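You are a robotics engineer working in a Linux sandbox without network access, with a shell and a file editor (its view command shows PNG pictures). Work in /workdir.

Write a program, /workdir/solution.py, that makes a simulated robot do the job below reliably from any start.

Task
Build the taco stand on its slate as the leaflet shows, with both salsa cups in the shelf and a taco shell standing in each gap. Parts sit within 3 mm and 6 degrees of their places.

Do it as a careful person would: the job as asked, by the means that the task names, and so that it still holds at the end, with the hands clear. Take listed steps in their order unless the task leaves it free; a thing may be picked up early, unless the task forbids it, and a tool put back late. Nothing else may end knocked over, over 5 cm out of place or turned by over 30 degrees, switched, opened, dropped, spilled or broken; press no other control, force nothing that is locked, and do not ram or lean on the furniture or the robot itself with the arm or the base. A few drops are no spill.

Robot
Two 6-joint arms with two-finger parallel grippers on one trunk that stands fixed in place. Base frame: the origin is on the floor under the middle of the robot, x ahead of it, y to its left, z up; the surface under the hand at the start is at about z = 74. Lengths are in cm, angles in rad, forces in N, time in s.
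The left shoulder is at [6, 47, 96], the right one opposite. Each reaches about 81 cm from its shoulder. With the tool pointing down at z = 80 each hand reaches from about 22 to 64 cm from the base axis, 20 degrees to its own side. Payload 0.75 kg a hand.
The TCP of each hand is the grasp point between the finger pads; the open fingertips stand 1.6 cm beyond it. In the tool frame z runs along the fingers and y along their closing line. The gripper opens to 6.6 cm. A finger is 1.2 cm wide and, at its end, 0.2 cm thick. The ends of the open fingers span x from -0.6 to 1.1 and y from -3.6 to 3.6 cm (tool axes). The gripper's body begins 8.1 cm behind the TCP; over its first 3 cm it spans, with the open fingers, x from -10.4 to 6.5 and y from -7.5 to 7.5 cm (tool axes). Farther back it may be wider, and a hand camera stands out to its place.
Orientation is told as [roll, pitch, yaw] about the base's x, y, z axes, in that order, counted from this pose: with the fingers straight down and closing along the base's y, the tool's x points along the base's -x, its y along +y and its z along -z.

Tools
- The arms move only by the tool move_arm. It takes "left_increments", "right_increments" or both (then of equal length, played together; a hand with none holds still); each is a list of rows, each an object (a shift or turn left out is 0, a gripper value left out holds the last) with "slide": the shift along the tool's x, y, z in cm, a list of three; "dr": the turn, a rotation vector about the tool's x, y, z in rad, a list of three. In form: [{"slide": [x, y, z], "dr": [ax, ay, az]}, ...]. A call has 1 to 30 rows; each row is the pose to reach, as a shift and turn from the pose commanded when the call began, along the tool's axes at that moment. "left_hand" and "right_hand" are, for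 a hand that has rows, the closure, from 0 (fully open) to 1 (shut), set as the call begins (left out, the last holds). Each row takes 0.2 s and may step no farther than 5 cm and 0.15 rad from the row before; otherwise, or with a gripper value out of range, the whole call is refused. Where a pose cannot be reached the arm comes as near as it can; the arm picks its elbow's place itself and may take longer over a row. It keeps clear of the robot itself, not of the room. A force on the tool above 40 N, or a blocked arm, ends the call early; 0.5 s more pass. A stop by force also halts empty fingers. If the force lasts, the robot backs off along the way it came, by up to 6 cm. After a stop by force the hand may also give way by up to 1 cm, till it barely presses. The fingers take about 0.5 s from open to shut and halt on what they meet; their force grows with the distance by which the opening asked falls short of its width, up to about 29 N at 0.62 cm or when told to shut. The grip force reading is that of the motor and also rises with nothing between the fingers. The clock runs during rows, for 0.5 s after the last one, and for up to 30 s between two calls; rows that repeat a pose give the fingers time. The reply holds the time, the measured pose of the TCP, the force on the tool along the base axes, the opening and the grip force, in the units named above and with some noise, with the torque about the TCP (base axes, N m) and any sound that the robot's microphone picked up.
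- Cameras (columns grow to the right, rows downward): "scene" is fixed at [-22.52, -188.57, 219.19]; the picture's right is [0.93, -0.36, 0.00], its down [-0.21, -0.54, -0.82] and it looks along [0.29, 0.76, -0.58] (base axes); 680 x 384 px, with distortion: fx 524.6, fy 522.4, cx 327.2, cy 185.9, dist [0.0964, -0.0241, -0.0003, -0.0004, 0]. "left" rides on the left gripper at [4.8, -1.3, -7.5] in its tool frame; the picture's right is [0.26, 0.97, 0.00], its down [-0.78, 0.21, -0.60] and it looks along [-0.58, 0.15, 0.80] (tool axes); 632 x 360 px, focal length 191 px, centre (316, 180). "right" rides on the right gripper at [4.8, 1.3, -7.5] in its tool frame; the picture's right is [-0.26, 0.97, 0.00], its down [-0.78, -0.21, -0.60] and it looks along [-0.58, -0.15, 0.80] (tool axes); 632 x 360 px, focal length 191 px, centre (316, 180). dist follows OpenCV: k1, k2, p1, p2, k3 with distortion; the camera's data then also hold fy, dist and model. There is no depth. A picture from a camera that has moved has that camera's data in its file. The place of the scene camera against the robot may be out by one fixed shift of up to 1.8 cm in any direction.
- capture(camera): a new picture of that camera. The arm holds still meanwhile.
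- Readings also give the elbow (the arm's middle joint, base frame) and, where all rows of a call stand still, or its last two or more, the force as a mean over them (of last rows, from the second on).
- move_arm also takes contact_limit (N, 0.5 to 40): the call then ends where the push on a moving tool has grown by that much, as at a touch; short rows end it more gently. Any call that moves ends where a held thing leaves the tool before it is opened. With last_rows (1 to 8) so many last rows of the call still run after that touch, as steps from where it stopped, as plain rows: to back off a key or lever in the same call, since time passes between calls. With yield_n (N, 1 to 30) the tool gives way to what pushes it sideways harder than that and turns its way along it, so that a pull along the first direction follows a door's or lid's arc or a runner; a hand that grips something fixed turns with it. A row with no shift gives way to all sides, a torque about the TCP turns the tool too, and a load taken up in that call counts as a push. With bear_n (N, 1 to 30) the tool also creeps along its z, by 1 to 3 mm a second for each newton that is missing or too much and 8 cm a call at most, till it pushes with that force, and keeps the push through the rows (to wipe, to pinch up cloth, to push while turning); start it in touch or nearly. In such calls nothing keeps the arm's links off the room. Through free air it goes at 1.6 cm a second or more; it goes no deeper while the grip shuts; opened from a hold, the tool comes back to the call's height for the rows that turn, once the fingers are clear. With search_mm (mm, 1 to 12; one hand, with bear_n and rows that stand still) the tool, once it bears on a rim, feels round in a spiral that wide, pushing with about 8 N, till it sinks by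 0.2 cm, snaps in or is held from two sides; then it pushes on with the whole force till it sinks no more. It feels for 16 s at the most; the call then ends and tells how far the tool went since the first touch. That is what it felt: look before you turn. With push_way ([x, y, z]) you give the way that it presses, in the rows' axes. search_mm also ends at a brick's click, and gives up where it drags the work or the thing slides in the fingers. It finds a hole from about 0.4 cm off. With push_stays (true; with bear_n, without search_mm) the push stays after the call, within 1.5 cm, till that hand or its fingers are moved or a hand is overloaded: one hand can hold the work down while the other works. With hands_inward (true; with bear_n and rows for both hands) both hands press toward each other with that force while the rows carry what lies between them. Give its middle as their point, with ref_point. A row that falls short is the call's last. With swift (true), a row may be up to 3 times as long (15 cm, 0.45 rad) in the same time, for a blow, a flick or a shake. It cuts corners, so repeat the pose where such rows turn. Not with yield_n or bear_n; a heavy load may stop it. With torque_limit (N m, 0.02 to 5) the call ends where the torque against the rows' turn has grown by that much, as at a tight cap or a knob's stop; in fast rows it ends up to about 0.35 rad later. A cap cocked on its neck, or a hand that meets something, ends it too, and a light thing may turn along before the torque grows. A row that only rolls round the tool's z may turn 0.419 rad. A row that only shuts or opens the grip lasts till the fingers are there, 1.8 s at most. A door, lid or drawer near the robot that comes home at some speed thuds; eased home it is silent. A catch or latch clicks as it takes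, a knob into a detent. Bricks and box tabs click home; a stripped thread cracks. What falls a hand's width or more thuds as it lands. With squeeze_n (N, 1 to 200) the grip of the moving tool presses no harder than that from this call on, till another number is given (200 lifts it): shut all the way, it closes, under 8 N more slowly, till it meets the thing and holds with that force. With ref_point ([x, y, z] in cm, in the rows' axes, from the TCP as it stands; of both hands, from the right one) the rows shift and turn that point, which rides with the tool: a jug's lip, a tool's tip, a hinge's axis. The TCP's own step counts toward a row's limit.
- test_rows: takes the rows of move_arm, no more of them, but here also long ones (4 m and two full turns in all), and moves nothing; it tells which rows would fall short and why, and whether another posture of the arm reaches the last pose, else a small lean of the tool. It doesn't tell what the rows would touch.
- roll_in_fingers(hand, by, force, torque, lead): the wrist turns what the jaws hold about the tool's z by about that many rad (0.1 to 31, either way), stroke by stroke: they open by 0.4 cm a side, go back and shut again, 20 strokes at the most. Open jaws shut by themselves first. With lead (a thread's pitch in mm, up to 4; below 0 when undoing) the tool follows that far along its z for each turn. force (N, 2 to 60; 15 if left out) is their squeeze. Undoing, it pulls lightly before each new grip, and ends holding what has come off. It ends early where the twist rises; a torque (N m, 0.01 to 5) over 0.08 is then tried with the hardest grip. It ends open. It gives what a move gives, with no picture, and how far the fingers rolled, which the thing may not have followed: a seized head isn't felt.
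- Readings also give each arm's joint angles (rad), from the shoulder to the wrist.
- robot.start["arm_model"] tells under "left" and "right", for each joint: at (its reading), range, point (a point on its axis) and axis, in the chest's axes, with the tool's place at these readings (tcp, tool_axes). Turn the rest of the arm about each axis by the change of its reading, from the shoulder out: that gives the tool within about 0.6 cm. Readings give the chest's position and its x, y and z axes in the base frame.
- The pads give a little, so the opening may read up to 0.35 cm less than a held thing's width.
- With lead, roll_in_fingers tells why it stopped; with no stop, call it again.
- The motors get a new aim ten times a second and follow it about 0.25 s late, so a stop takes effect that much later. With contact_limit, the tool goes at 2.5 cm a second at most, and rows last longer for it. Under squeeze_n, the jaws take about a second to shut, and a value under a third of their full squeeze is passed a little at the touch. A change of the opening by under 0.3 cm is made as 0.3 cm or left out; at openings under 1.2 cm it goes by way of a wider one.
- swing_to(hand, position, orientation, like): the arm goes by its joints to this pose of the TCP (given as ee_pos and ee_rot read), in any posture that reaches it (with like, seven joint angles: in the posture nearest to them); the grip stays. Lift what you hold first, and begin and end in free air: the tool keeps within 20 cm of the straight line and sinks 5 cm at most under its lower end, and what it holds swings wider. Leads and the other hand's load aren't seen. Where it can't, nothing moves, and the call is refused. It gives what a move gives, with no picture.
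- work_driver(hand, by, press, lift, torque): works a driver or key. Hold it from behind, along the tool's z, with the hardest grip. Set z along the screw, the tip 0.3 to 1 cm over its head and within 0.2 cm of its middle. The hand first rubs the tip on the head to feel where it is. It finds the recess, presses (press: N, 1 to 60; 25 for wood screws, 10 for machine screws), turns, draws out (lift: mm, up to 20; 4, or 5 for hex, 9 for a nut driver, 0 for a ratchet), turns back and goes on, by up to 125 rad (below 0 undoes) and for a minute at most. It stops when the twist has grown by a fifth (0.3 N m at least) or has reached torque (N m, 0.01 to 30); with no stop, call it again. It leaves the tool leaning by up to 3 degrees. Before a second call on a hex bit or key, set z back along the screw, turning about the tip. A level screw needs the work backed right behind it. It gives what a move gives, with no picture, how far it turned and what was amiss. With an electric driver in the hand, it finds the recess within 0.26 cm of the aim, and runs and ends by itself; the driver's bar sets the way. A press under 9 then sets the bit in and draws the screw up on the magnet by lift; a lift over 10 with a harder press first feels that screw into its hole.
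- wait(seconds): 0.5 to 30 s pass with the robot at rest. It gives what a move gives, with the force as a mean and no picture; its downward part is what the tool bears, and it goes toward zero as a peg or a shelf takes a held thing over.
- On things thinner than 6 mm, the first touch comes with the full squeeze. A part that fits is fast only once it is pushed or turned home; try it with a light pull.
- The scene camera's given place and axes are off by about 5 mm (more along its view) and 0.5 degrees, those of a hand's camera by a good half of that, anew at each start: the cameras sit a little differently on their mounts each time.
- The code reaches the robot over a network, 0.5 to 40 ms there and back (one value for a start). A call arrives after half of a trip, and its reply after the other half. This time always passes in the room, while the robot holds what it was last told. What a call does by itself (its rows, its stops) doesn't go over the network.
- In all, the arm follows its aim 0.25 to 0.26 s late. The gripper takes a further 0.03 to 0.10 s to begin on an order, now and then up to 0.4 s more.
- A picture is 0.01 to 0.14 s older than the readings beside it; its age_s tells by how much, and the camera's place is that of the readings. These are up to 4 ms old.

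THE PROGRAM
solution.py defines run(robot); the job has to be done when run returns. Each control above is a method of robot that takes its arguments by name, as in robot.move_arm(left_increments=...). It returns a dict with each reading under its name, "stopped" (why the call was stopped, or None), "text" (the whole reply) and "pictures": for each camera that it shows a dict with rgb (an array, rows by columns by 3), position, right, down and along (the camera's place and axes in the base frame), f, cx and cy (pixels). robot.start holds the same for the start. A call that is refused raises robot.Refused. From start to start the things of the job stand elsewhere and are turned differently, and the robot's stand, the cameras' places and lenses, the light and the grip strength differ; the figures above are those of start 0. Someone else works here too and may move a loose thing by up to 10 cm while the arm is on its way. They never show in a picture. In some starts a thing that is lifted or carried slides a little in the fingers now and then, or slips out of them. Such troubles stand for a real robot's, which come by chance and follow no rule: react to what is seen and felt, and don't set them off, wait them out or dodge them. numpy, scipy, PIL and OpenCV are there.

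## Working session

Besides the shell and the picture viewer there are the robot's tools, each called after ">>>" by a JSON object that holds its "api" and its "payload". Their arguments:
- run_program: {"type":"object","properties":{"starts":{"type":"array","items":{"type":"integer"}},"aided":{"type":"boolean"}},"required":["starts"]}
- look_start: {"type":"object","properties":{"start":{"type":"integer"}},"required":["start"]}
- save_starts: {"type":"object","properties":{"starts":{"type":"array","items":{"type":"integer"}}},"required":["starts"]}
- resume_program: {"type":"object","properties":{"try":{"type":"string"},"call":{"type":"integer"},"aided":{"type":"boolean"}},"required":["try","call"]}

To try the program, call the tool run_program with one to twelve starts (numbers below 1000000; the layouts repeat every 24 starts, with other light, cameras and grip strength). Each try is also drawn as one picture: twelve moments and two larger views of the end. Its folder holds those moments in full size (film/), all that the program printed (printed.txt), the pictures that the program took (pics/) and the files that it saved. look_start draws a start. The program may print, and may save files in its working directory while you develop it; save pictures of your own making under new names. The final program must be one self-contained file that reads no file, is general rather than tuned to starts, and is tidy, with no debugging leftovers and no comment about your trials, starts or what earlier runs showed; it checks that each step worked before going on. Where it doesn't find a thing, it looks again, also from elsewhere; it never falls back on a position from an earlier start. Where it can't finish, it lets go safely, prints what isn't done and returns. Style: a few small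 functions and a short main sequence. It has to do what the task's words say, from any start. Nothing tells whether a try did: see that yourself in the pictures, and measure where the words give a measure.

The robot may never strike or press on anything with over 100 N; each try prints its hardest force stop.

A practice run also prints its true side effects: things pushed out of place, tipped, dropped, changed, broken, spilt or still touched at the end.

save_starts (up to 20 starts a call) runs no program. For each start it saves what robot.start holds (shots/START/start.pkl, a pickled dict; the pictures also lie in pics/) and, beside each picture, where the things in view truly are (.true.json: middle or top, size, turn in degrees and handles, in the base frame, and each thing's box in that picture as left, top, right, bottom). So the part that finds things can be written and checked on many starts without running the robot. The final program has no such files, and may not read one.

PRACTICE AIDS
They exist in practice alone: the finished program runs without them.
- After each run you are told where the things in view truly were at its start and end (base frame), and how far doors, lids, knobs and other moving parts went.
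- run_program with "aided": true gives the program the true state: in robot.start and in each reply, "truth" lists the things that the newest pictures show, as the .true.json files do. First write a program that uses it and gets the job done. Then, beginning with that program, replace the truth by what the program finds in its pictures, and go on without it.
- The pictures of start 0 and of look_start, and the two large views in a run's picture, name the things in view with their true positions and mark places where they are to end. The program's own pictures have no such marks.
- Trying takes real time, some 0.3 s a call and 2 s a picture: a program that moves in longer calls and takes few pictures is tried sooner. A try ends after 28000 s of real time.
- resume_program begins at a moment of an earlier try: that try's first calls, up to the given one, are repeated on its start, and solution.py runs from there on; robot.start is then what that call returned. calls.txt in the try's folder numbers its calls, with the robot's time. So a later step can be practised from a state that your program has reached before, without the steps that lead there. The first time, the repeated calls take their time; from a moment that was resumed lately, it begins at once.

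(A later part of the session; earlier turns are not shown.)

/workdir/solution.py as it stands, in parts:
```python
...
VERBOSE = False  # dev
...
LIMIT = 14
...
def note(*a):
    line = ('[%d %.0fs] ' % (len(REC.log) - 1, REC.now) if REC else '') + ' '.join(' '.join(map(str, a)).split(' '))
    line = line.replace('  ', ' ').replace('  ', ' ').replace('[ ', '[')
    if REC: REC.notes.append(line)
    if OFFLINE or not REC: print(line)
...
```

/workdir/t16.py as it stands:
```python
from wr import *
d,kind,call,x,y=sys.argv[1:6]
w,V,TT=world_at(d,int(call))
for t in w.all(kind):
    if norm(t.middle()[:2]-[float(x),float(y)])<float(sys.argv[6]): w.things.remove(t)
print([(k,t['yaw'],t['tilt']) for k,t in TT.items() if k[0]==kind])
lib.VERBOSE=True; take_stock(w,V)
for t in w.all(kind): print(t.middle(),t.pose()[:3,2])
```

```bash
cd /workdir && export OMP_NUM_THREADS=1 && (python t16.py 019_start130 divider 316 0 0 1 > tmp/o.txt; grep -n "^\[(" tmp/o.txt; grep cand tmp/o.txt | tail -120 | sort -k2 -n -r | head -14; grep -c cand tmp/o.txt); cat near.py; python near.py 019_start130:divider:56:26:316
```

```text
1:[(('divider', 46.3, 16.7, 79.0), -177.0, 0), (('divider', 46.6, 12.1, 79.0), -177.0, 0), (('divider', 55.6, 25.8, 77.7), -41.0, 4), (('divider', 46.8, 7.5, 79.0), 3.0, 0), (('divider', 47.0, 2.9, 79.0), 2.0, 0)]
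  cand 50 0.38 1 False [55.4  26.51 77.34] x [-0.6   0.05  0.8 ] z [-0.52  0.74 -0.43]
  cand 49 0.37 1 False [55.42 26.5  77.34] x [-0.59  0.05  0.8 ] z [-0.52  0.74 -0.42]
  cand 46 0.36 1 False [55.46 26.57 77.27] x [-0.6   0.06  0.8 ] z [-0.5   0.75 -0.43]
  cand 36 0.33 1 True [56.3  26.6  77.89] x [-0.62  0.07  0.78] z [-0.48  0.75 -0.45]
  cand 35 0.33 1 True [56.25 26.73 77.77] x [-0.62  0.08  0.78] z [-0.49  0.74 -0.46]
  cand 35 0.33 1 False [55.84 26.24 77.61] x [-0.58  0.02  0.82] z [-0.52  0.76 -0.39]
  cand 33 0.32 1 False [55.7  26.3  77.58] x [ 0.57 -0.02 -0.82] z [-0.51  0.77 -0.38]
  cand 32 0.35 1 False [56.3  26.29 76.3 ] x [-0.74  0.67  0.04] z [-0.33 -0.41  0.85]
  cand 30 0.32 1 False [55.93 26.56 77.48] x [ 0.59 -0.04 -0.8 ] z [-0.5   0.76 -0.41]
  cand 30 0.31 1 True [55.98 26.84 78.57] x [ 0.66 -0.11 -0.74] z [-0.47  0.72 -0.52]
  cand 29 0.32 1 False [55.79 26.16 77.69] x [ 0.59 -0.03 -0.81] z [-0.51  0.76 -0.4 ]
  cand 29 0.32 1 False [55.76 26.2  77.68] x [-0.58  0.02  0.81] z [-0.52  0.76 -0.39]
  cand 28 0.31 1 False [56.7  25.63 78.67] x [-0.71  0.18  0.68] z [ 0.34 -0.76  0.56]
  cand 28 0.31 1 False [56.45 25.74 79.02] x [-0.67  0.11  0.73] z [ 0.42 -0.76  0.5 ]
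102
"""crop of the best view of a lost part: python near.py run:kind[:call] ..."""
from rp import *
from ov import sheet
ims=[]
for a in sys.argv[1:]:
    d,kind,x,y,*c=a.split(':'); L=logs.load('runs/'+d); end=int(c[0]) if c else len(L); P=np.array([float(x),float(y),75.])
    caps=[(i,kw['camera'],r) for i,(n,kw,r) in enumerate(L[:end]) if n=='capture'][-11:]; S=[]
    for i,side,r in caps:
        cam=tool_reading(r,side) if side+'_ee_pos' in r else None
        p=r['pictures'][side]; C=pose_of(np.c_[p['right'],p['down'],p['along']],p['position']); u=project(C,P)
        if in_picture(u,30) and u[1]<260: S.append((norm(C[:3,3]-P),u,p))
        T=[t for t in r.get('truth') or [] if KIND.get(t['name'])==kind and norm(np.array(t['centre'][:2])-P[:2])<4]
        if T: tt=T[0]
    print(a,tt['centre'],tt['yaw'],tt['tilt'])
    for dist,u,p in sorted(S,key=lambda s:s[0])[:2]:
        im=cv2.imread(p['file']); im=cv2.getRectSubPix(im,(220,150),tuple(map(float,u))); ims.append(cv2.rotate(cv2.resize(im,None,fx=1.6,fy=1.6,interpolation=cv2.INTER_CUBIC),cv2.ROTATE_180))
sheet(ims,'tmp/ov.png',4)
019_start130:divider:56:26:316 [55.6, 25.8, 77.7] -41.0 4
```

```bash
cd /workdir && export OMP_NUM_THREADS=1 && cat > final.sh <<'E'
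#!/bin/bash
# the final build: no development lines
cd /workdir; cat src/[a-z]_*.py | grep -v '# dev$' > solution.py; python -m py_compile solution.py && grep -n "note(\|dev_\|VERBOSE\|LIMIT" solution.py; wc -l solution.py
E
chmod +x final.sh && ./final.sh; python -m pyflakes solution.py 2>/dev/null | head; grep -n "self.force\|\.force" solution.py
```

```text
1888 solution.py
```

>>> {"api": "run_program", "payload": {"starts": [134,135,136,137,138,139,140,141,142,143,144,145]}}

```text
start 134: the program ran to its end; ended at 1156 s after 676 calls; force stops 0; side effects: none; picture: runs/020_start134/film.png
truly, at the start (base frame, cm): slate base middle [50.4, -8.7, 74.8], turned -94.0 degrees; slotted rail middle [28.2, -11.2, 76.7], turned -79.0 degrees; slotted rail middle [32.3, -10.4, 76.7], turned -79.0 degrees; green divider middle [47.3, 30.7, 78.0], turned 5.0 degrees; green divider middle [47.6, 26.9, 78.0], turned 5.0 degrees; green divider middle [47.9, 23.1, 78.0], turned 5.0 degrees; green divider middle [48.2, 19.3, 78.0], turned 5.0 degrees; green divider middle [48.5, 15.5, 78.0], turned 5.0 degrees; red cup shelf middle [26.9, 17.8, 75.6], turned -13.0 degrees; salsa cup middle [24.9, -50.6, 76.5], turned -136.0 degrees; salsa cup middle [24.1, -34.7, 76.5], turned 154.0 degrees; taco shell middle [53.9, -36.0, 77.1], turned -92.0 degrees; taco shell middle [39.0, -38.5, 77.1], turned 83.0 degrees; taco shell middle [49.2, -56.1, 77.1], turned 12.0 degrees; taco shell middle [37.3, -52.5, 77.1], turned 56.0 degrees; shelf rest middle [26.9, 17.8, 74.6], turned -103.0 degrees
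truly, at the end (base frame, cm): slate base middle [50.4, -8.7, 74.8], turned -94.0 degrees; slotted rail middle [48.2, -8.6, 76.9], turned -94.0 degrees; slotted rail middle [52.6, -9.0, 76.9], turned -94.0 degrees; green divider middle [50.0, -14.4, 79.0], turned 176.0 degrees; green divider middle [50.7, -5.2, 79.0], turned 176.0 degrees; green divider middle [51.0, -0.6, 79.0], turned -4.0 degrees; green divider middle [51.4, 4.0, 79.0], turned -4.0 degrees; red cup shelf middle [49.6, -19.6, 78.6], turned -94.0 degrees; salsa cup middle [44.3, -19.1, 78.1], turned 53.0 degrees; salsa cup middle [54.9, -19.9, 78.1], turned -104.0 degrees; taco shell middle [50.1, -12.1, 81.3], turned -94.0 degrees; taco shell middle [50.3, -7.5, 81.3], turned -94.0 degrees; taco shell middle [51.1, 1.7, 81.3], turned 85.0 degrees; taco shell middle [50.8, -2.9, 81.3], turned -94.0 degrees; shelf rest middle [26.8, 17.8, 74.6], turned -102.0 degrees; divider rack middle [47.9, 23.1, 74.8], turned -85.0 degrees
Setback: the shell is not where it was
The taco stand is built.

start 135: the program ran to its end; ended at 986 s after 573 calls; force stops 0; side effects: none; picture: runs/020_start135/film.png
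truly, at the start (base frame, cm): slate base middle [44.9, -2.3, 74.8], turned -91.0 degrees; slotted rail middle [23.9, -0.9, 76.7], turned -96.0 degrees; slotted rail middle [28.1, -1.3, 76.7], turned -96.0 degrees; green divider middle [49.0, 34.2, 78.0], turned -6.0 degrees; green divider middle [48.6, 30.4, 78.0], turned -6.0 degrees; green divider middle [48.2, 26.6, 78.0], turned -6.0 degrees; green divider middle [47.8, 22.9, 78.0], turned -6.0 degrees; green divider middle [47.4, 19.1, 78.0], turned -6.0 degrees; red cup shelf middle [32.8, 25.6, 75.6], turned 20.0 degrees; salsa cup middle [35.8, -31.3, 76.5], turned 65.0 degrees; salsa cup middle [27.0, -39.2, 76.5], turned -118.0 degrees; taco shell middle [45.1, -24.3, 77.1], turned -98.0 degrees; taco shell middle [49.3, -35.6, 77.1], turned -107.0 degrees; taco shell middle [26.7, -23.7, 77.1], turned 152.0 degrees; taco shell middle [60.3, -50.9, 77.1], turned -111.0 degrees; rail rack middle [26.0, -1.1, 74.8], turned -6.0 degrees
truly, at the end (base frame, cm): slate base middle [44.9, -2.3, 74.8], turned -91.0 degrees; slotted rail middle [42.7, -2.2, 76.9], turned -91.0 degrees; slotted rail middle [47.1, -2.3, 76.9], turned -91.0 degrees; green divider middle [45.2, 10.5, 79.0], turned 179.0 degrees; green divider middle [44.8, -7.9, 79.0], turned 179.0 degrees; red cup shelf middle [44.7, -13.0, 78.6], turned -91.0 degrees; salsa cup middle [50.1, -13.2, 78.1], turned 93.0 degrees; salsa cup middle [39.4, -12.9, 78.1], turned 0.0 degrees; taco shell middle [45.1, 3.6, 81.3], turned 89.0 degrees; taco shell middle [44.9, -5.7, 81.3], turned 89.0 degrees; taco shell middle [45.1, 8.2, 81.3], turned -91.0 degrees; taco shell middle [45.0, -1.0, 81.3], turned -91.0 degrees; shelf rest middle [32.7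, 25.5, 74.6], turned -70.0 degrees; divider rack middle [48.1, 26.6, 74.8], turned -97.0 degrees
The taco stand is built.

start 136: the program ran to its end; ended at 1033 s after 590 calls; force stops 0; side effects: none; picture: runs/020_start136/film.png
truly, at the start (base frame, cm): slate base middle [46.1, -8.9, 74.8], turned -84.0 degrees; slotted rail middle [26.0, -6.7, 76.7], turned -104.0 degrees; slotted rail middle [30.0, -7.7, 76.7], turned -104.0 degrees; green divider middle [51.3, 30.0, 78.0], turned -1.0 degrees; green divider middle [51.2, 26.2, 78.0], turned -1.0 degrees; green divider middle [51.1, 22.4, 78.0], turned -1.0 degrees; green divider middle [51.1, 18.6, 78.0], turned -1.0 degrees; green divider middle [51.0, 14.8, 78.0], turned -1.0 degrees; red cup shelf middle [31.1, 17.1, 75.6], turned 5.0 degrees; salsa cup middle [36.9, -51.2, 76.5], turned -109.0 degrees; salsa cup middle [56.2, -55.2, 76.5], turned 5.0 degrees; taco shell middle [41.7, -29.4, 77.1], turned -95.0 degrees; taco shell middle [62.1, -32.7, 77.1], turned -63.0 degrees; taco shell middle [57.5, -44.9, 77.1], turned -81.0 degrees; taco shell middle [30.7, -30.5, 77.1], turned 177.0 degrees; shelf rest middle [31.1, 17.1, 74.6], turned -85.0 degrees
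truly, at the end (base frame, cm): slate base middle [46.1, -8.9, 74.8], turned -84.0 degrees; slotted rail middle [43.8, -9.2, 76.9], turned -84.0 degrees; slotted rail middle [48.2, -8.7, 76.9], turned -84.0 degrees; green divider middle [46.1, -10.0, 79.0], turned -174.0 degrees; green divider middle [46.6, -14.5, 79.0], turned -174.0 degrees; green divider middle [45.7, -5.4, 79.0], turned -174.0 degrees; green divider middle [45.2, -0.8, 79.0], turned 6.0 degrees; green divider middle [44.8, 3.8, 79.0], turned 6.0 degrees; red cup shelf middle [47.2, -19.6, 78.6], turned -84.0 degrees; salsa cup middle [42.0, -20.2, 78.1], turned -103.0 degrees; salsa cup middle [52.4, -19.1, 78.1], turned -121.0 degrees; taco shell middle [45.0, 1.5, 81.3], turned 95.0 degrees; taco shell middle [46.5, -12.2, 81.3], turned -84.0 degrees; taco shell middle [45.5, -3.1, 81.3], turned 96.0 degrees; taco shell middle [46.1, -7.7, 81.3], turned 96.0 degrees; shelf rest middle [31.1, 17.0, 74.6], turned -85.0 degrees
The taco stand is built.

start 137: the program ran to its end; ended at 431 s after 261 calls; force stops 0; side effects: none; picture: runs/020_start137/film.png
truly, at the start (base frame, cm): slate base middle [49.6, 0.7, 74.8], turned -83.0 degrees; slotted rail middle [24.8, 0.7, 76.7], turned -93.0 degrees; slotted rail middle [29.0, 0.4, 76.7], turned -93.0 degrees; green divider middle [49.2, 38.6, 78.0], turned 26.0 degrees; green divider middle [50.9, 35.2, 78.0], turned 26.0 degrees; green divider middle [52.5, 31.8, 78.0], turned 26.0 degrees; green divider middle [54.2, 28.4, 78.0], turned 26.0 degrees; green divider middle [55.8, 24.9, 78.0], turned 26.0 degrees; red cup shelf middle [33.4, 27.8, 75.6], turned 28.0 degrees; salsa cup middle [38.3, -27.4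, 76.5], turned -73.0 degrees; salsa cup middle [28.7, -31.2, 76.5], turned -129.0 degrees; taco shell middle [54.3, -19.9, 77.1], turned -89.0 degrees; taco shell middle [49.6, -28.7, 77.1], turned -90.0 degrees; taco shell middle [31.2, -39.2, 77.1], turned 74.0 degrees; taco shell middle [60.7, -37.4, 77.1], turned 116.0 degrees; rail rack middle [26.9, 0.5, 74.8], turned -3.0 degrees
truly, at the end (base frame, cm): slate base middle [49.6, 0.7, 74.8], turned -83.0 degrees; slotted rail middle [51.8, 0.9, 76.9], turned -83.0 degrees; slotted rail middle [29.0, 0.4, 76.7], turned -93.0 degrees; green divider middle [49.2, 38.6, 78.0], turned 26.0 degrees; green divider middle [50.9, 35.2, 78.0], turned 26.0 degrees; green divider middle [52.5, 31.8, 78.0], turned 26.0 degrees; green divider middle [54.2, 28.4, 78.0], turned 26.0 degrees; green divider middle [55.8, 24.9, 78.0], turned 26.0 degrees; red cup shelf middle [33.4, 27.8, 75.6], turned 28.0 degrees; salsa cup middle [38.3, -27.4, 76.5], turned -73.0 degrees; salsa cup middle [28.7, -31.2, 76.5], turned -129.0 degrees; taco shell middle [54.3, -19.9, 77.1], turned -89.0 degrees; taco shell middle [49.6, -28.7, 77.1], turned -90.0 degrees; taco shell middle [31.2, -39.2, 77.1], turned 74.0 degrees; taco shell middle [60.7, -37.4, 77.1], turned 116.0 degrees; shelf rest middle [33.4, 27.8, 74.6], turned -62.0 degrees
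Setback: the rail is not where it was
Setback: no way to hold the rail reaches its place
Setback: no way to hold the rail reaches its place
Setback: no way to hold the rail reaches its place
Setback: no way to hold the rail reaches its place
Setback: no way to hold the rail reaches its place
Setback: no way to hold the rail reaches its place
Setback: no way to hold the rail reaches its place
Not done: rail, divider, divider, divider, divider, divider, shelf, cup, cup, shell, shell, shell, shell

start 138: the program ran to its end; ended at 897 s after 510 calls; force stops 0; side effects: none; picture: runs/020_start138/film.png
truly, at the start (base frame, cm): slate base middle [53.1, -5.5, 74.8], turned -89.0 degrees; slotted rail middle [27.3, -10.7, 76.7], turned -82.0 degrees; slotted rail middle [31.5, -10.1, 76.7], turned -82.0 degrees; green divider middle [53.1, 30.8, 78.0], turned 8.0 degrees; green divider middle [53.7, 27.1, 78.0], turned 8.0 degrees; green divider middle [54.2, 23.3, 78.0], turned 8.0 degrees; green divider middle [54.8, 19.5, 78.0], turned 8.0 degrees; green divider middle [55.3, 15.8, 78.0], turned 8.0 degrees; red cup shelf middle [34.4, 15.0, 75.6], turned 1.0 degrees; salsa cup middle [30.7, -34.3, 76.5], turned -178.0 degrees; salsa cup middle [36.3, -49.7, 76.5], turned -96.0 degrees; taco shell middle [47.4, -27.1, 77.1], turned -86.0 degrees; taco shell middle [46.1, -32.9, 77.1], turned -88.0 degrees; taco shell middle [41.4, -40.9, 77.1], turned -63.0 degrees; taco shell middle [67.6, -39.9, 77.1], turned 128.0 degrees; rail rack middle [29.4, -10.4, 74.8], turned 8.0 degrees
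truly, at the end (base frame, cm): slate base middle [53.1, -5.5, 74.8], turned -89.0 degrees; slotted rail middle [50.9, -5.5, 76.9], turned -89.0 degrees; slotted rail middle [55.3, -5.4, 76.9], turned -89.0 degrees; green divider middle [53.2, -6.5, 79.0], turned -179.0 degrees; green divider middle [41.4, 3.6, 77.4], turned -92.0 degrees; green divider middle [53.0, -1.9, 79.0], turned -179.0 degrees; green divider middle [52.9, 7.3, 79.0], turned 1.0 degrees; green divider middle [53.0, 2.7, 79.0], turned 1.0 degrees; red cup shelf middle [34.4, 15.0, 75.6], turned 1.0 degrees; salsa cup middle [30.7, -34.3, 76.5], turned -178.0 degrees; salsa cup middle [36.3, -49.7, 76.5], turned -96.0 degrees; taco shell middle [47.4, -27.1, 77.1], turned -86.0 degrees; taco shell middle [46.1, -32.9, 77.1], turned -88.0 degrees; taco shell middle [41.4, -40.9, 77.1], turned -63.0 degrees; taco shell middle [67.6, -39.9, 77.1], turned 128.0 degrees; shelf rest middle [34.4, 15.0, 74.6], turned -89.0 degrees
Setback: the right arm was stopped: stopped in row 3 (right hand): the held thing left the tool; the commanded pose is now the measured one
Setback: no way to hold the divider reaches its place
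Setback: no way to hold the divider reaches its place
Setback: no way to hold the divider reaches its place
Setback: no way to hold the divider reaches its place
Setback: no way to hold the divider reaches its place
Setback: no way to hold the divider reaches its place
Setback: no way to hold the divider reaches its place
Not done: divider, shelf, cup, cup, shell, shell, shell, shell

start 139: the program ran to its end; ended at 1155 s after 681 calls; force stops 0; side effects: none; picture: runs/020_start139/film.png
truly, at the start (base frame, cm): slate base middle [56.0, -4.2, 74.8], turned 105.0 degrees; slotted rail middle [33.5, -1.1, 76.7], turned -76.0 degrees; slotted rail middle [37.5, -0.1, 76.7], turned -76.0 degrees; green divider middle [58.9, 33.4, 78.0], turned -7.0 degrees; green divider middle [58.5, 29.6, 78.0], turned -7.0 degrees; green divider middle [58.0, 25.8, 78.0], turned -7.0 degrees; green divider middle [57.6, 22.0, 78.0], turned -7.0 degrees; green divider middle [57.2, 18.3, 78.0], turned -7.0 degrees; red cup shelf middle [39.9, 23.4, 75.6], turned 7.0 degrees; salsa cup middle [30.0, -19.6, 76.5], turned 78.0 degrees; salsa cup middle [49.3, -37.5, 76.5], turned 124.0 degrees; taco shell middle [48.1, -27.4, 77.1], turned -71.0 degrees; taco shell middle [65.1, -31.1, 77.1], turned 118.0 degrees; taco shell middle [34.7, -35.1, 77.1], turned 10.0 degrees; taco shell middle [60.8, -49.1, 77.1], turned -49.0 degrees; rail rack middle [35.5, -0.6, 74.8], turned 14.0 degrees
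truly, at the end (base frame, cm): slate base middle [56.0, -4.2, 74.8], turned 105.0 degrees; slotted rail middle [53.9, -4.8, 76.9], turned -75.0 degrees; slotted rail middle [58.1, -3.6, 76.9], turned -75.0 degrees; green divider middle [52.6, 8.1, 79.0], turned 15.0 degrees; green divider middle [57.4, -9.6, 79.0], turned -165.0 degrees; green divider middle [56.2, -5.2, 79.0], turned -165.0 degrees; green divider middle [55.0, -0.8, 79.0], turned -165.0 degrees; green divider middle [53.8, 3.7, 79.0], turned 15.0 degrees; red cup shelf middle [58.8, -14.7, 78.6], turned -75.0 degrees; salsa cup middle [53.6, -16.0, 78.1], turned -69.0 degrees; salsa cup middle [63.8, -13.3, 78.1], turned 101.0 degrees; taco shell middle [56.8, -7.4, 81.3], turned -75.0 degrees; taco shell middle [55.5, -2.9, 81.3], turned 105.0 degrees; taco shell middle [53.3, 5.9, 81.3], turned -74.0 degrees; taco shell middle [54.5, 1.5, 81.3], turned -75.0 degrees; shelf rest middle [39.8, 23.4, 74.6], turned -82.0 degrees
The taco stand is built.

start 140: the program ran to its end; ended at 1148 s after 661 calls; force stops 0; side effects: none; picture: runs/020_start140/film.png
truly, at the start (base frame, cm): slate base middle [51.1, -2.2, 74.8], turned -91.0 degrees; slotted rail middle [28.5, -1.4, 76.7], turned -84.0 degrees; slotted rail middle [32.6, -0.9, 76.7], turned -84.0 degrees; green divider middle [59.8, 36.2, 78.0], turned 2.0 degrees; green divider middle [59.9, 32.4, 78.0], turned 2.0 degrees; green divider middle [60.0, 28.6, 78.0], turned 2.0 degrees; green divider middle [60.1, 24.8, 78.0], turned 2.0 degrees; green divider middle [60.2, 21.0, 78.0], turned 2.0 degrees; red cup shelf middle [47.4, 29.5, 75.6], turned 14.0 degrees; salsa cup middle [37.9, -22.7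, 76.5], turned -24.0 degrees; salsa cup middle [33.1, -30.8, 76.5], turned 165.0 degrees; taco shell middle [64.5, -25.9, 77.1], turned 75.0 degrees; taco shell middle [31.9, -45.3, 77.1], turned -176.0 degrees; taco shell middle [64.4, -38.4, 77.1], turned -51.0 degrees; taco shell middle [48.8, -48.1, 77.1], turned 52.0 degrees; rail rack middle [30.6, -1.2, 74.8], turned 6.0 degrees
truly, at the end (base frame, cm): slate base middle [51.1, -2.2, 74.8], turned -91.0 degrees; slotted rail middle [48.9, -2.2, 76.9], turned -91.0 degrees; slotted rail middle [53.3, -2.2, 76.9], turned -91.0 degrees; green divider middle [51.4, 10.6, 79.0], turned -1.0 degrees; green divider middle [51.0, -7.8, 79.0], turned 179.0 degrees; green divider middle [51.1, -3.2, 79.0], turned -1.0 degrees; green divider middle [51.2, 1.4, 79.0], turned -1.0 degrees; green divider middle [51.3, 6.0, 79.0], turned -1.0 degrees; red cup shelf middle [50.9, -13.0, 78.6], turned -92.0 degrees; salsa cup middle [56.1, -13.2, 78.1], turned 35.0 degrees; salsa cup middle [45.7, -12.8, 78.1], turned 74.0 degrees; taco shell middle [51.2, -5.6, 81.3], turned 89.0 degrees; taco shell middle [51.2, -1.0, 81.3], turned 89.0 degrees; taco shell middle [51.3, 3.7, 81.3], turned -91.0 degrees; taco shell middle [51.4, 8.3, 81.3], turned -91.0 degrees; shelf rest middle [47.3, 29.4, 74.6], turned -75.0 degrees
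The taco stand is built.

start 141: the program ran to its end; ended at 981 s after 581 calls; force stops 0; side effects: none; picture: runs/020_start141/film.png
truly, at the start (base frame, cm): slate base middle [46.5, 3.8, 74.8], turned 84.0 degrees; slotted rail middle [25.4, 7.1, 76.7], turned -94.0 degrees; slotted rail middle [29.6, 6.7, 76.7], turned -94.0 degrees; green divider middle [50.1, 42.7, 78.0], turned -7.0 degrees; green divider middle [49.7, 38.9, 78.0], turned -7.0 degrees; green divider middle [49.2, 35.1, 78.0], turned -7.0 degrees; green divider middle [48.7, 31.3, 78.0], turned -7.0 degrees; green divider middle [48.3, 27.6, 78.0], turned -7.0 degrees; red cup shelf middle [35.4, 36.0, 75.6], turned 20.0 degrees; salsa cup middle [25.7, -15.7, 76.5], turned 138.0 degrees; salsa cup middle [24.4, -23.0, 76.5], turned 7.0 degrees; taco shell middle [43.2, -22.8, 77.1], turned 130.0 degrees; taco shell middle [46.2, -43.7, 77.1], turned 138.0 degrees; taco shell middle [67.0, -26.8, 77.1], turned 58.0 degrees; taco shell middle [27.9, -36.2, 77.1], turned -107.0 degrees; shelf rest middle [35.4, 36.0, 74.6], turned -70.0 degrees
truly, at the end (base frame, cm): slate base middle [46.5, 3.8, 74.8], turned 84.0 degrees; slotted rail middle [44.4, 4.0, 76.9], turned -96.0 degrees; slotted rail middle [48.7, 3.5, 76.9], turned -96.0 degrees; green divider middle [47.9, 16.5, 79.0], turned -6.0 degrees; green divider middle [45.9, -1.8, 79.0], turned -6.0 degrees; red cup shelf middle [45.4, -7.0, 78.6], turned 84.0 degrees; salsa cup middle [50.8, -7.5, 78.1], turned 40.0 degrees; salsa cup middle [40.1, -6.4, 78.1], turned 70.0 degrees; taco shell middle [46.2, 0.5, 81.3], turned -96.0 degrees; taco shell middle [47.7, 14.1, 81.3], turned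 -97.0 degrees; taco shell middle [46.7, 5.1, 81.3], turned 83.0 degrees; taco shell middle [47.2, 9.6, 81.3], turned -97.0 degrees; shelf rest middle [35.5, 36.0, 74.6], turned -70.0 degrees; divider rack middle [49.2, 35.1, 74.8], turned -97.0 degrees; rail rack middle [27.5, 6.9, 74.8], turned -4.0 degrees
The taco stand is built.

start 142: the program ran to its end; ended at 1153 s after 669 calls; force stops 0; side effects: none; picture: runs/020_start142/film.png
truly, at the start (base frame, cm): slate base middle [56.4, 0.6, 74.8], turned -98.0 degrees; slotted rail middle [34.0, -0.9, 76.7], turned -80.0 degrees; slotted rail middle [38.2, -0.1, 76.7], turned -80.0 degrees; green divider middle [60.1, 41.9, 78.0], turned 17.0 degrees; green divider middle [61.2, 38.3, 78.0], turned 17.0 degrees; green divider middle [62.4, 34.7, 78.0], turned 17.0 degrees; green divider middle [63.5, 31.1, 78.0], turned 17.0 degrees; green divider middle [64.6, 27.4, 78.0], turned 17.0 degrees; red cup shelf middle [46.7, 33.6, 75.6], turned 4.0 degrees; salsa cup middle [42.5, -24.4, 76.5], turned -24.0 degrees; salsa cup middle [48.9, -20.8, 76.5], turned 90.0 degrees; taco shell middle [60.6, -33.9, 77.1], turned -86.0 degrees; taco shell middle [63.2, -27.4, 77.1], turned -87.0 degrees; taco shell middle [45.6, -39.9, 77.1], turned -131.0 degrees; taco shell middle [61.6, -48.9, 77.1], turned 18.0 degrees; shelf rest middle [46.7, 33.6, 74.6], turned -86.0 degrees
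truly, at the end (base frame, cm): slate base middle [56.4, 0.6, 74.8], turned -98.0 degrees; slotted rail middle [54.2, 0.8, 76.9], turned -98.0 degrees; slotted rail middle [58.5, 0.2, 76.9], turned -98.0 degrees; green divider middle [55.5, -5.0, 79.0], turned 172.0 degrees; green divider middle [56.2, -0.5, 79.0], turned -8.0 degrees; green divider middle [56.8, 4.1, 79.0], turned -8.0 degrees; green divider middle [58.1, 13.2, 79.0], turned -8.0 degrees; green divider middle [57.5, 8.6, 79.0], turned -8.0 degrees; red cup shelf middle [54.8, -10.2, 78.6], turned 82.0 degrees; salsa cup middle [60.0, -11.1, 78.1], turned -123.0 degrees; salsa cup middle [49.5, -9.4, 78.1], turned -133.0 degrees; taco shell middle [55.9, -2.6, 81.3], turned -99.0 degrees; taco shell middle [56.5, 1.8, 81.3], turned 82.0 degrees; taco shell middle [57.9, 11.1, 81.3], turned 82.0 degrees; taco shell middle [57.1, 6.3, 81.3], turned -98.0 degrees; shelf rest middle [46.8, 33.6, 74.6], turned -86.0 degrees
The taco stand is built.

start 143: the program ran to its end; ended at 1068 s after 616 calls; force stops 0; side effects: none; picture: runs/020_start143/film.png
truly, at the start (base frame, cm): slate base middle [52.7, -15.0, 74.8], turned 77.0 degrees; slotted rail middle [29.0, -11.0, 76.7], turned -73.0 degrees; slotted rail middle [33.0, -9.8, 76.7], turned -73.0 degrees; green divider middle [53.6, 25.4, 78.0], turned -26.0 degrees; green divider middle [51.9, 22.0, 78.0], turned -26.0 degrees; green divider middle [50.2, 18.6, 78.0], turned -26.0 degrees; green divider middle [48.6, 15.2, 78.0], turned -26.0 degrees; green divider middle [46.9, 11.8, 78.0], turned -26.0 degrees; red cup shelf middle [35.9, 13.5, 75.6], turned -6.0 degrees; salsa cup middle [44.3, -36.8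, 76.5], turned 80.0 degrees; salsa cup middle [25.7, -37.1, 76.5], turned 54.0 degrees; taco shell middle [30.4, -51.9, 77.1], turned -118.0 degrees; taco shell middle [55.7, -38.3, 77.1], turned -102.0 degrees; taco shell middle [50.6, -47.5, 77.1], turned -77.0 degrees; taco shell middle [57.0, -63.9, 77.1], turned -52.0 degrees; shelf rest middle [35.9, 13.5, 74.6], turned -96.0 degrees
truly, at the end (base frame, cm): slate base middle [52.7, -15.0, 74.8], turned 77.0 degrees; slotted rail middle [50.6, -14.4, 76.9], turned -103.0 degrees; slotted rail middle [54.9, -15.4, 76.9], turned -103.0 degrees; green divider middle [51.5, -20.4, 79.0], turned 167.0 degrees; green divider middle [53.5, -11.4, 79.0], turned 167.0 degrees; green divider middle [54.6, -6.9, 79.0], turned 167.0 degrees; green divider middle [55.6, -2.5, 79.0], turned -13.0 degrees; red cup shelf middle [50.3, -25.4, 78.6], turned -104.0 degrees; salsa cup middle [55.5, -26.7, 78.1], turned -60.0 degrees; salsa cup middle [45.2, -24.2, 78.1], turned 125.0 degrees; taco shell middle [55.2, -4.8, 81.3], turned 76.0 degrees; taco shell middle [53.2, -13.8, 81.3], turned 77.0 degrees; taco shell middle [54.3, -9.3, 81.3], turned 77.0 degrees; taco shell middle [52.0, -18.2, 81.3], turned 77.0 degrees; divider rack middle [50.2, 18.6, 74.8], turned -116.0 degrees; rail rack middle [31.1, -10.3, 74.8], turned 17.0 degrees
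The taco stand is built.

start 144: the program ran to its end; ended at 1037 s after 613 calls; force stops 0; side effects: none; picture: runs/020_start144/film.png
truly, at the start (base frame, cm): slate base middle [48.6, -4.7, 74.8], turned 76.0 degrees; slotted rail middle [27.8, -11.5, 76.7], turned -91.0 degrees; slotted rail middle [32.0, -11.5, 76.7], turned -91.0 degrees; green divider middle [60.9, 33.8, 78.0], turned -19.0 degrees; green divider middle [59.6, 30.2, 78.0], turned -19.0 degrees; green divider middle [58.4, 26.6, 78.0], turned -19.0 degrees; green divider middle [57.1, 23.0, 78.0], turned -19.0 degrees; green divider middle [55.9, 19.4, 78.0], turned -19.0 degrees; red cup shelf middle [26.5, 20.4, 75.6], turned 9.0 degrees; salsa cup middle [26.9, -34.2, 76.5], turned -31.0 degrees; salsa cup middle [34.7, -34.8, 76.5], turned -85.0 degrees; taco shell middle [49.3, -27.2, 77.1], turned -82.0 degrees; taco shell middle [56.3, -53.8, 77.1], turned -54.0 degrees; taco shell middle [45.3, -38.4, 77.1], turned 83.0 degrees; taco shell middle [40.2, -56.5, 77.1], turned 24.0 degrees; rail rack middle [29.9, -11.5, 74.8], turned -1.0 degrees
truly, at the end (base frame, cm): slate base middle [48.6, -4.7, 74.8], turned 76.0 degrees; slotted rail middle [46.5, -4.1, 76.9], turned -104.0 degrees; slotted rail middle [50.8, -5.1, 76.9], turned -104.0 degrees; green divider middle [49.4, -1.1, 79.0], turned -14.0 degrees; green divider middle [47.3, -10.0, 79.0], turned 166.0 degrees; green divider middle [48.4, -5.5, 79.0], turned 167.0 degrees; green divider middle [50.5, 3.4, 79.0], turned -14.0 degrees; green divider middle [51.6, 7.8, 79.0], turned -14.0 degrees; red cup shelf middle [46.1, -15.1, 78.6], turned -103.0 degrees; salsa cup middle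 [41.0, -13.9, 78.1], turned 36.0 degrees; salsa cup middle [51.4, -16.4, 78.1], turned 180.0 degrees; taco shell middle [47.9, -7.9, 81.3], turned 76.0 degrees; taco shell middle [51.0, 5.4, 81.3], turned 76.0 degrees; taco shell middle [49.0, -3.4, 81.3], turned -103.0 degrees; taco shell middle [50.1, 1.1, 81.3], turned -104.0 degrees; shelf rest middle [26.6, 20.4, 74.6], turned -81.0 degrees
The taco stand is built.

start 145: the program ran to its end; ended at 1059 s after 616 calls; force stops 0; side effects: none; picture: runs/020_start145/film.png
truly, at the start (base frame, cm): slate base middle [50.6, 7.6, 74.8], turned -87.0 degrees; slotted rail middle [28.4, 3.6, 76.7], turned -93.0 degrees; slotted rail middle [32.5, 3.4, 76.7], turned -93.0 degrees; green divider middle [57.5, 44.7, 78.0], turned 3.0 degrees; green divider middle [57.7, 40.9, 78.0], turned 3.0 degrees; green divider middle [57.9, 37.2, 78.0], turned 3.0 degrees; green divider middle [58.1, 33.4, 78.0], turned 3.0 degrees; green divider middle [58.3, 29.6, 78.0], turned 3.0 degrees; red cup shelf middle [34.2, 30.7, 75.6], turned -17.0 degrees; salsa cup middle [42.6, -44.8, 76.5], turned -81.0 degrees; salsa cup middle [38.2, -29.2, 76.5], turned 167.0 degrees; taco shell middle [69.9, -15.7, 77.1], turned 48.0 degrees; taco shell middle [34.8, -17.9, 77.1], turned 91.0 degrees; taco shell middle [50.5, -22.0, 77.1], turned 177.0 degrees; taco shell middle [66.8, -39.6, 77.1], turned 174.0 degrees; rail rack middle [30.5, 3.5, 74.8], turned -3.0 degrees
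truly, at the end (base frame, cm): slate base middle [50.6, 7.6, 74.8], turned -87.0 degrees; slotted rail middle [48.4, 7.5, 76.9], turned -87.0 degrees; slotted rail middle [52.8, 7.8, 76.9], turned -87.0 degrees; green divider middle [50.9, 2.1, 79.0], turned -177.0 degrees; green divider middle [50.7, 6.7, 79.0], turned 3.0 degrees; green divider middle [50.2, 15.9, 79.0], turned -177.0 degrees; green divider middle [50.0, 20.5, 79.0], turned 3.0 degrees; green divider middle [50.4, 11.3, 79.0], turned 3.0 degrees; red cup shelf middle [51.1, -3.2, 78.6], turned 93.0 degrees; salsa cup middle [45.9, -3.4, 78.1], turned -91.0 degrees; salsa cup middle [56.3, -3.0, 78.1], turned 118.0 degrees; taco shell middle [50.7, 4.3, 81.3], turned 93.0 degrees; taco shell middle [50.3, 13.6, 81.3], turned -88.0 degrees; taco shell middle [50.0, 18.1, 81.3], turned -87.0 degrees; taco shell middle [50.5, 8.9, 81.3], turned -88.0 degrees; shelf rest middle [34.3, 30.7, 74.6], turned -108.0 degrees
The taco stand is built.
```

```bash
cd /workdir; ls runs/020_start137 runs/020_start137/pics | head -20; sed -n 1,4p runs/020_start137/calls.txt | cut -c1-400; sed -n 55,80p runs/020_start137/calls.txt | cut -c1-150; cat runs/020_start137/pics/$(ls runs/020_start137/pics | grep json | sed -n 5p); cat logs.py
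```

```text
runs/020_start137:
calls.txt
film
film.png
pics
printed.txt
solution.py

runs/020_start137/pics:
000_left.json
000_left.png
000_right.json
000_right.png
000_scene.json
000_scene.png
007_left.json
007_left.png
010_left.json
010_left.png
012_left.json
1 0.7 s move_arm
2 1.5 s move_arm
3 5.0 s move_arm
4 8.1 s move_arm
55 101.4 s capture
56 103.9 s move_arm
57 103.9 s capture
58 106.5 s move_arm
59 106.5 s capture
60 109.7 s move_arm
61 109.8 s capture
62 112.9 s move_arm
63 123.7 s move_arm
64 123.8 s capture
65 124.9 s move_arm
66 127.7 s move_arm
67 127.7 s capture
68 130.5 s move_arm
69 132.4 s move_arm
70 135.1 s move_arm
71 135.1 s capture
72 138.5 s move_arm
73 142.4 s move_arm
74 147.6 s move_arm
75 147.6 s capture
76 147.6 s capture
77 150.5 s move_arm
78 150.5 s capture
79 150.5 s capture
80 151.7 s move_arm
{"position": [30.95, 10.17, 105.97], "right": [0.2552, 0.9629, -0.0874], "down": [0.8909, -0.1991, 0.4083], "along": [0.3758, -0.182, -0.9086], "f": 191.2, "cx": 316.0, "cy": 180.0, "age_s": 0.03}import pickle,cv2,numpy as np,glob,re
def load(d,pics=True):
    L=pickle.load(open(d+'/log.pkl','rb'))
    if pics:
        files={k:sorted(glob.glob(f'{d}/pics/*_{k}.png'),key=lambda f:int(f.split('/')[-1].split('_')[0])) for k in('left','right','scene')}
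        for n,kw,r in L:
            for k,p in (r.get('pictures') or {}).items(): p['file']=files[k].pop(0) if files[k] else None
    return L
def pic(p): return {**p,'rgb':cv2.imread(p['file'])[:,:,::-1].copy()}
def up(p): return cv2.rotate(cv2.imread(p['file']),cv2.ROTATE_180)
```

View /workdir/runs/020_start138/film.png

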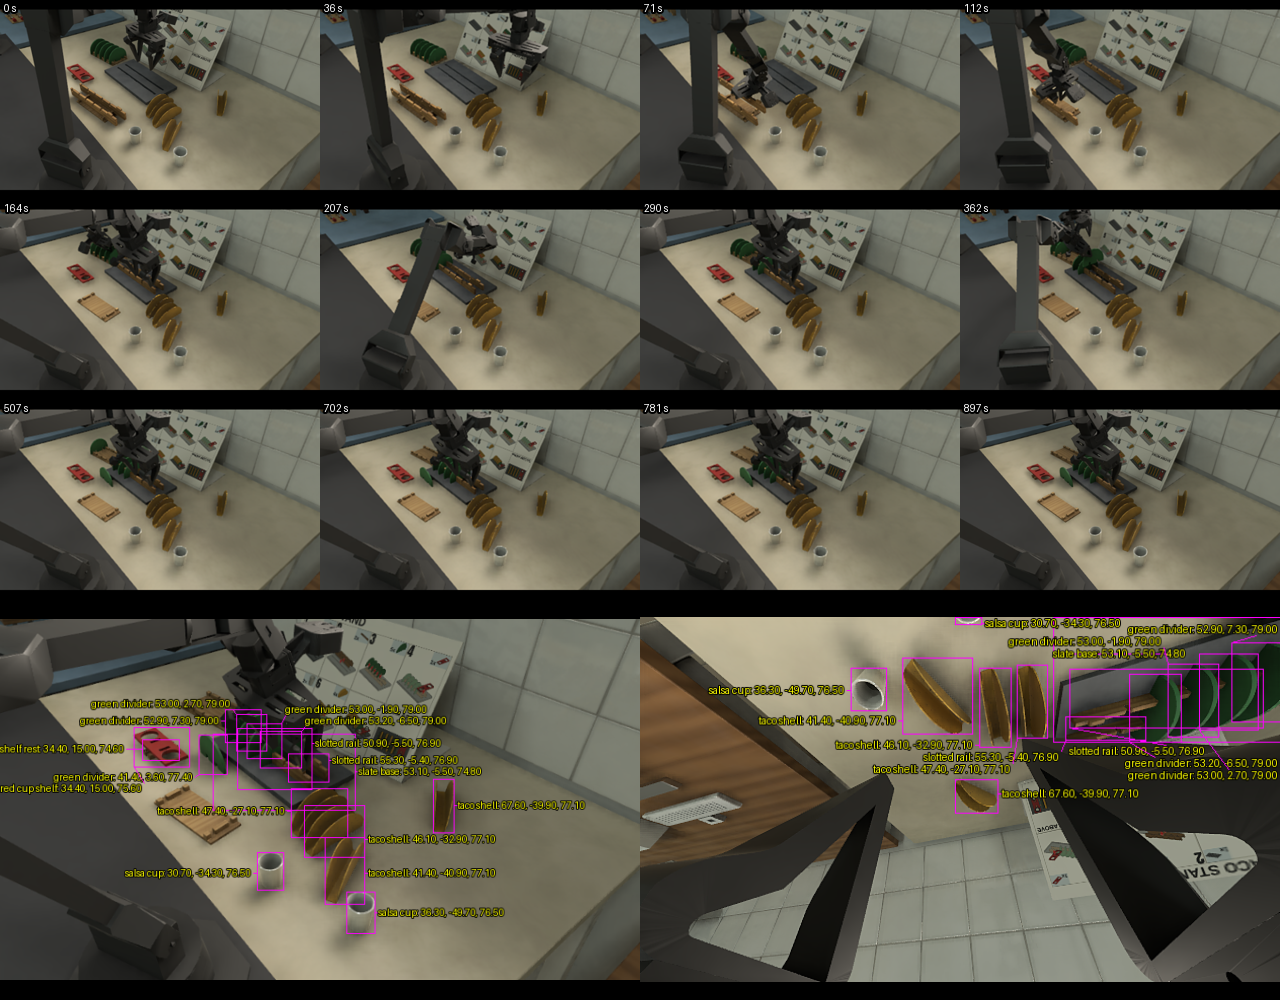

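>>> {"api": "save_starts", "payload": {"starts": [137,138]}}

```text
shots/137: start.pkl, pics/000_scene.true.json, pics/000_right.true.json, pics/000_left.true.json
shots/138: start.pkl, pics/000_scene.true.json, pics/000_right.true.json, pics/000_left.true.json
```

```bash
cd /workdir && ls runs/020_start137/pics | grep png | tr '\n' ' '; echo; ls runs/020_start138/pics | grep png | tail -100| tr '\n' ' '; grep -c capture runs/020_start137/calls.txt; sed -n 1,50p runs/020_start137/calls.txt | tr '\n' ';'
```

```text
000_left.png 000_right.png 000_scene.png 007_left.png 010_left.png 012_left.png 015_left.png 017_left.png 021_right.png 024_right.png 026_right.png 029_right.png 031_right.png 034_right.png 039_left.png 043_left.png 051_left.png 053_left.png 056_left.png 058_left.png 060_left.png 064_right.png 067_right.png 069_right.png 072_right.png 074_right.png 077_right.png 081_left.png 084_left.png 089_left.png 095_right.png 096_left.png 098_right.png 099_left.png 106_right.png 107_left.png 109_right.png 110_left.png 116_right.png 117_left.png 121_right.png 122_left.png 131_left.png 133_left.png 135_left.png 137_left.png 140_left.png 143_right.png 145_right.png 148_right.png 150_right.png 152_right.png 154_right.png 160_left.png 162_left.png 165_left.png 167_left.png 169_left.png 172_right.png 175_right.png 177_right.png 179_right.png 181_right.png 183_right.png 189_left.png 191_left.png 193_left.png 196_left.png 198_left.png 201_right.png 203_right.png 206_right.png 208_right.png 210_right.png 212_right.png 218_left.png 220_left.png 222_left.png 224_left.png 226_left.png 230_right.png 232_right.png 234_right.png 236_right.png 238_right.png 240_right.png 246_left.png 248_left.png 250_left.png 252_left.png 254_left.png 258_right.png 260_right.png 262_right.png 264_right.png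 266_right.png 268_right.png 274_left.png 276_left.png 278_left.png 280_left.png 282_left.png 286_right.png 288_right.png 290_right.png 292_right.png 294_right.png 296_right.png 
304_right.png 306_right.png 308_right.png 311_right.png 313_right.png 315_right.png 318_left.png 320_left.png 323_left.png 325_left.png 327_left.png 330_right.png 332_right.png 334_right.png 336_right.png 338_right.png 340_right.png 344_left.png 347_left.png 351_left.png 357_left.png 358_right.png 363_left.png 364_right.png 369_right.png 370_left.png 377_left.png 378_right.png 380_left.png 381_right.png 389_left.png 390_right.png 394_left.png 395_right.png 402_left.png 404_left.png 406_left.png 408_left.png 410_left.png 414_right.png 416_right.png 418_right.png 420_right.png 422_right.png 424_right.png 429_left.png 431_left.png 433_left.png 435_left.png 438_left.png 441_right.png 443_right.png 445_right.png 447_right.png 449_right.png 451_right.png 456_left.png 458_left.png 460_left.png 463_left.png 465_left.png 468_right.png 470_right.png 472_right.png 474_right.png 476_right.png 478_right.png 483_left.png 485_left.png 488_left.png 490_left.png 492_left.png 495_right.png 497_right.png 499_right.png 501_right.png 503_right.png 505_right.png 510_left.png 512_left.png 515_left.png 517_left.png 519_left.png 522_right.png 524_right.png 526_right.png 528_right.png 530_right.png 532_right.png 537_left.png 539_left.png 541_left.png 544_left.png 546_left.png 549_right.png 551_right.png 553_right.png 555_right.png 557_right.png 559_right.png 105
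1 0.7 s move_arm;2 1.5 s move_arm;3 5.0 s move_arm;4 8.1 s move_arm;5 11.9 s move_arm;6 11.9 s capture;7 14.2 s move_arm;8 14.2 s capture;9 17.0 s move_arm;10 17.0 s capture;11 19.3 s move_arm;12 19.4 s capture;13 21.5 s move_arm;14 21.5 s capture;15 24.4 s move_arm;16 28.0 s move_arm;17 28.0 s capture;18 30.8 s move_arm;19 30.8 s capture;20 34.5 s move_arm;21 34.5 s capture;22 36.7 s move_arm;23 36.7 s capture;24 39.0 s move_arm;25 39.0 s capture;26 42.5 s move_arm;27 42.5 s capture;28 45.7 s move_arm;29 58.0 s move_arm;30 62.5 s move_arm;31 62.5 s capture;32 63.7 s move_arm;33 66.1 s move_arm;34 66.1 s capture;35 66.8 s move_arm;36 67.6 s move_arm;37 72.3 s move_arm;38 73.5 s move_arm;39 77.7 s move_arm;40 77.7 s capture;41 80.4 s move_arm;42 80.5 s capture;43 83.2 s move_arm;44 83.2 s capture;45 86.0 s move_arm;46 86.0 s capture;47 88.1 s move_arm;48 88.2 s capture;49 91.3 s move_arm;50 94.6 s move_arm;
```

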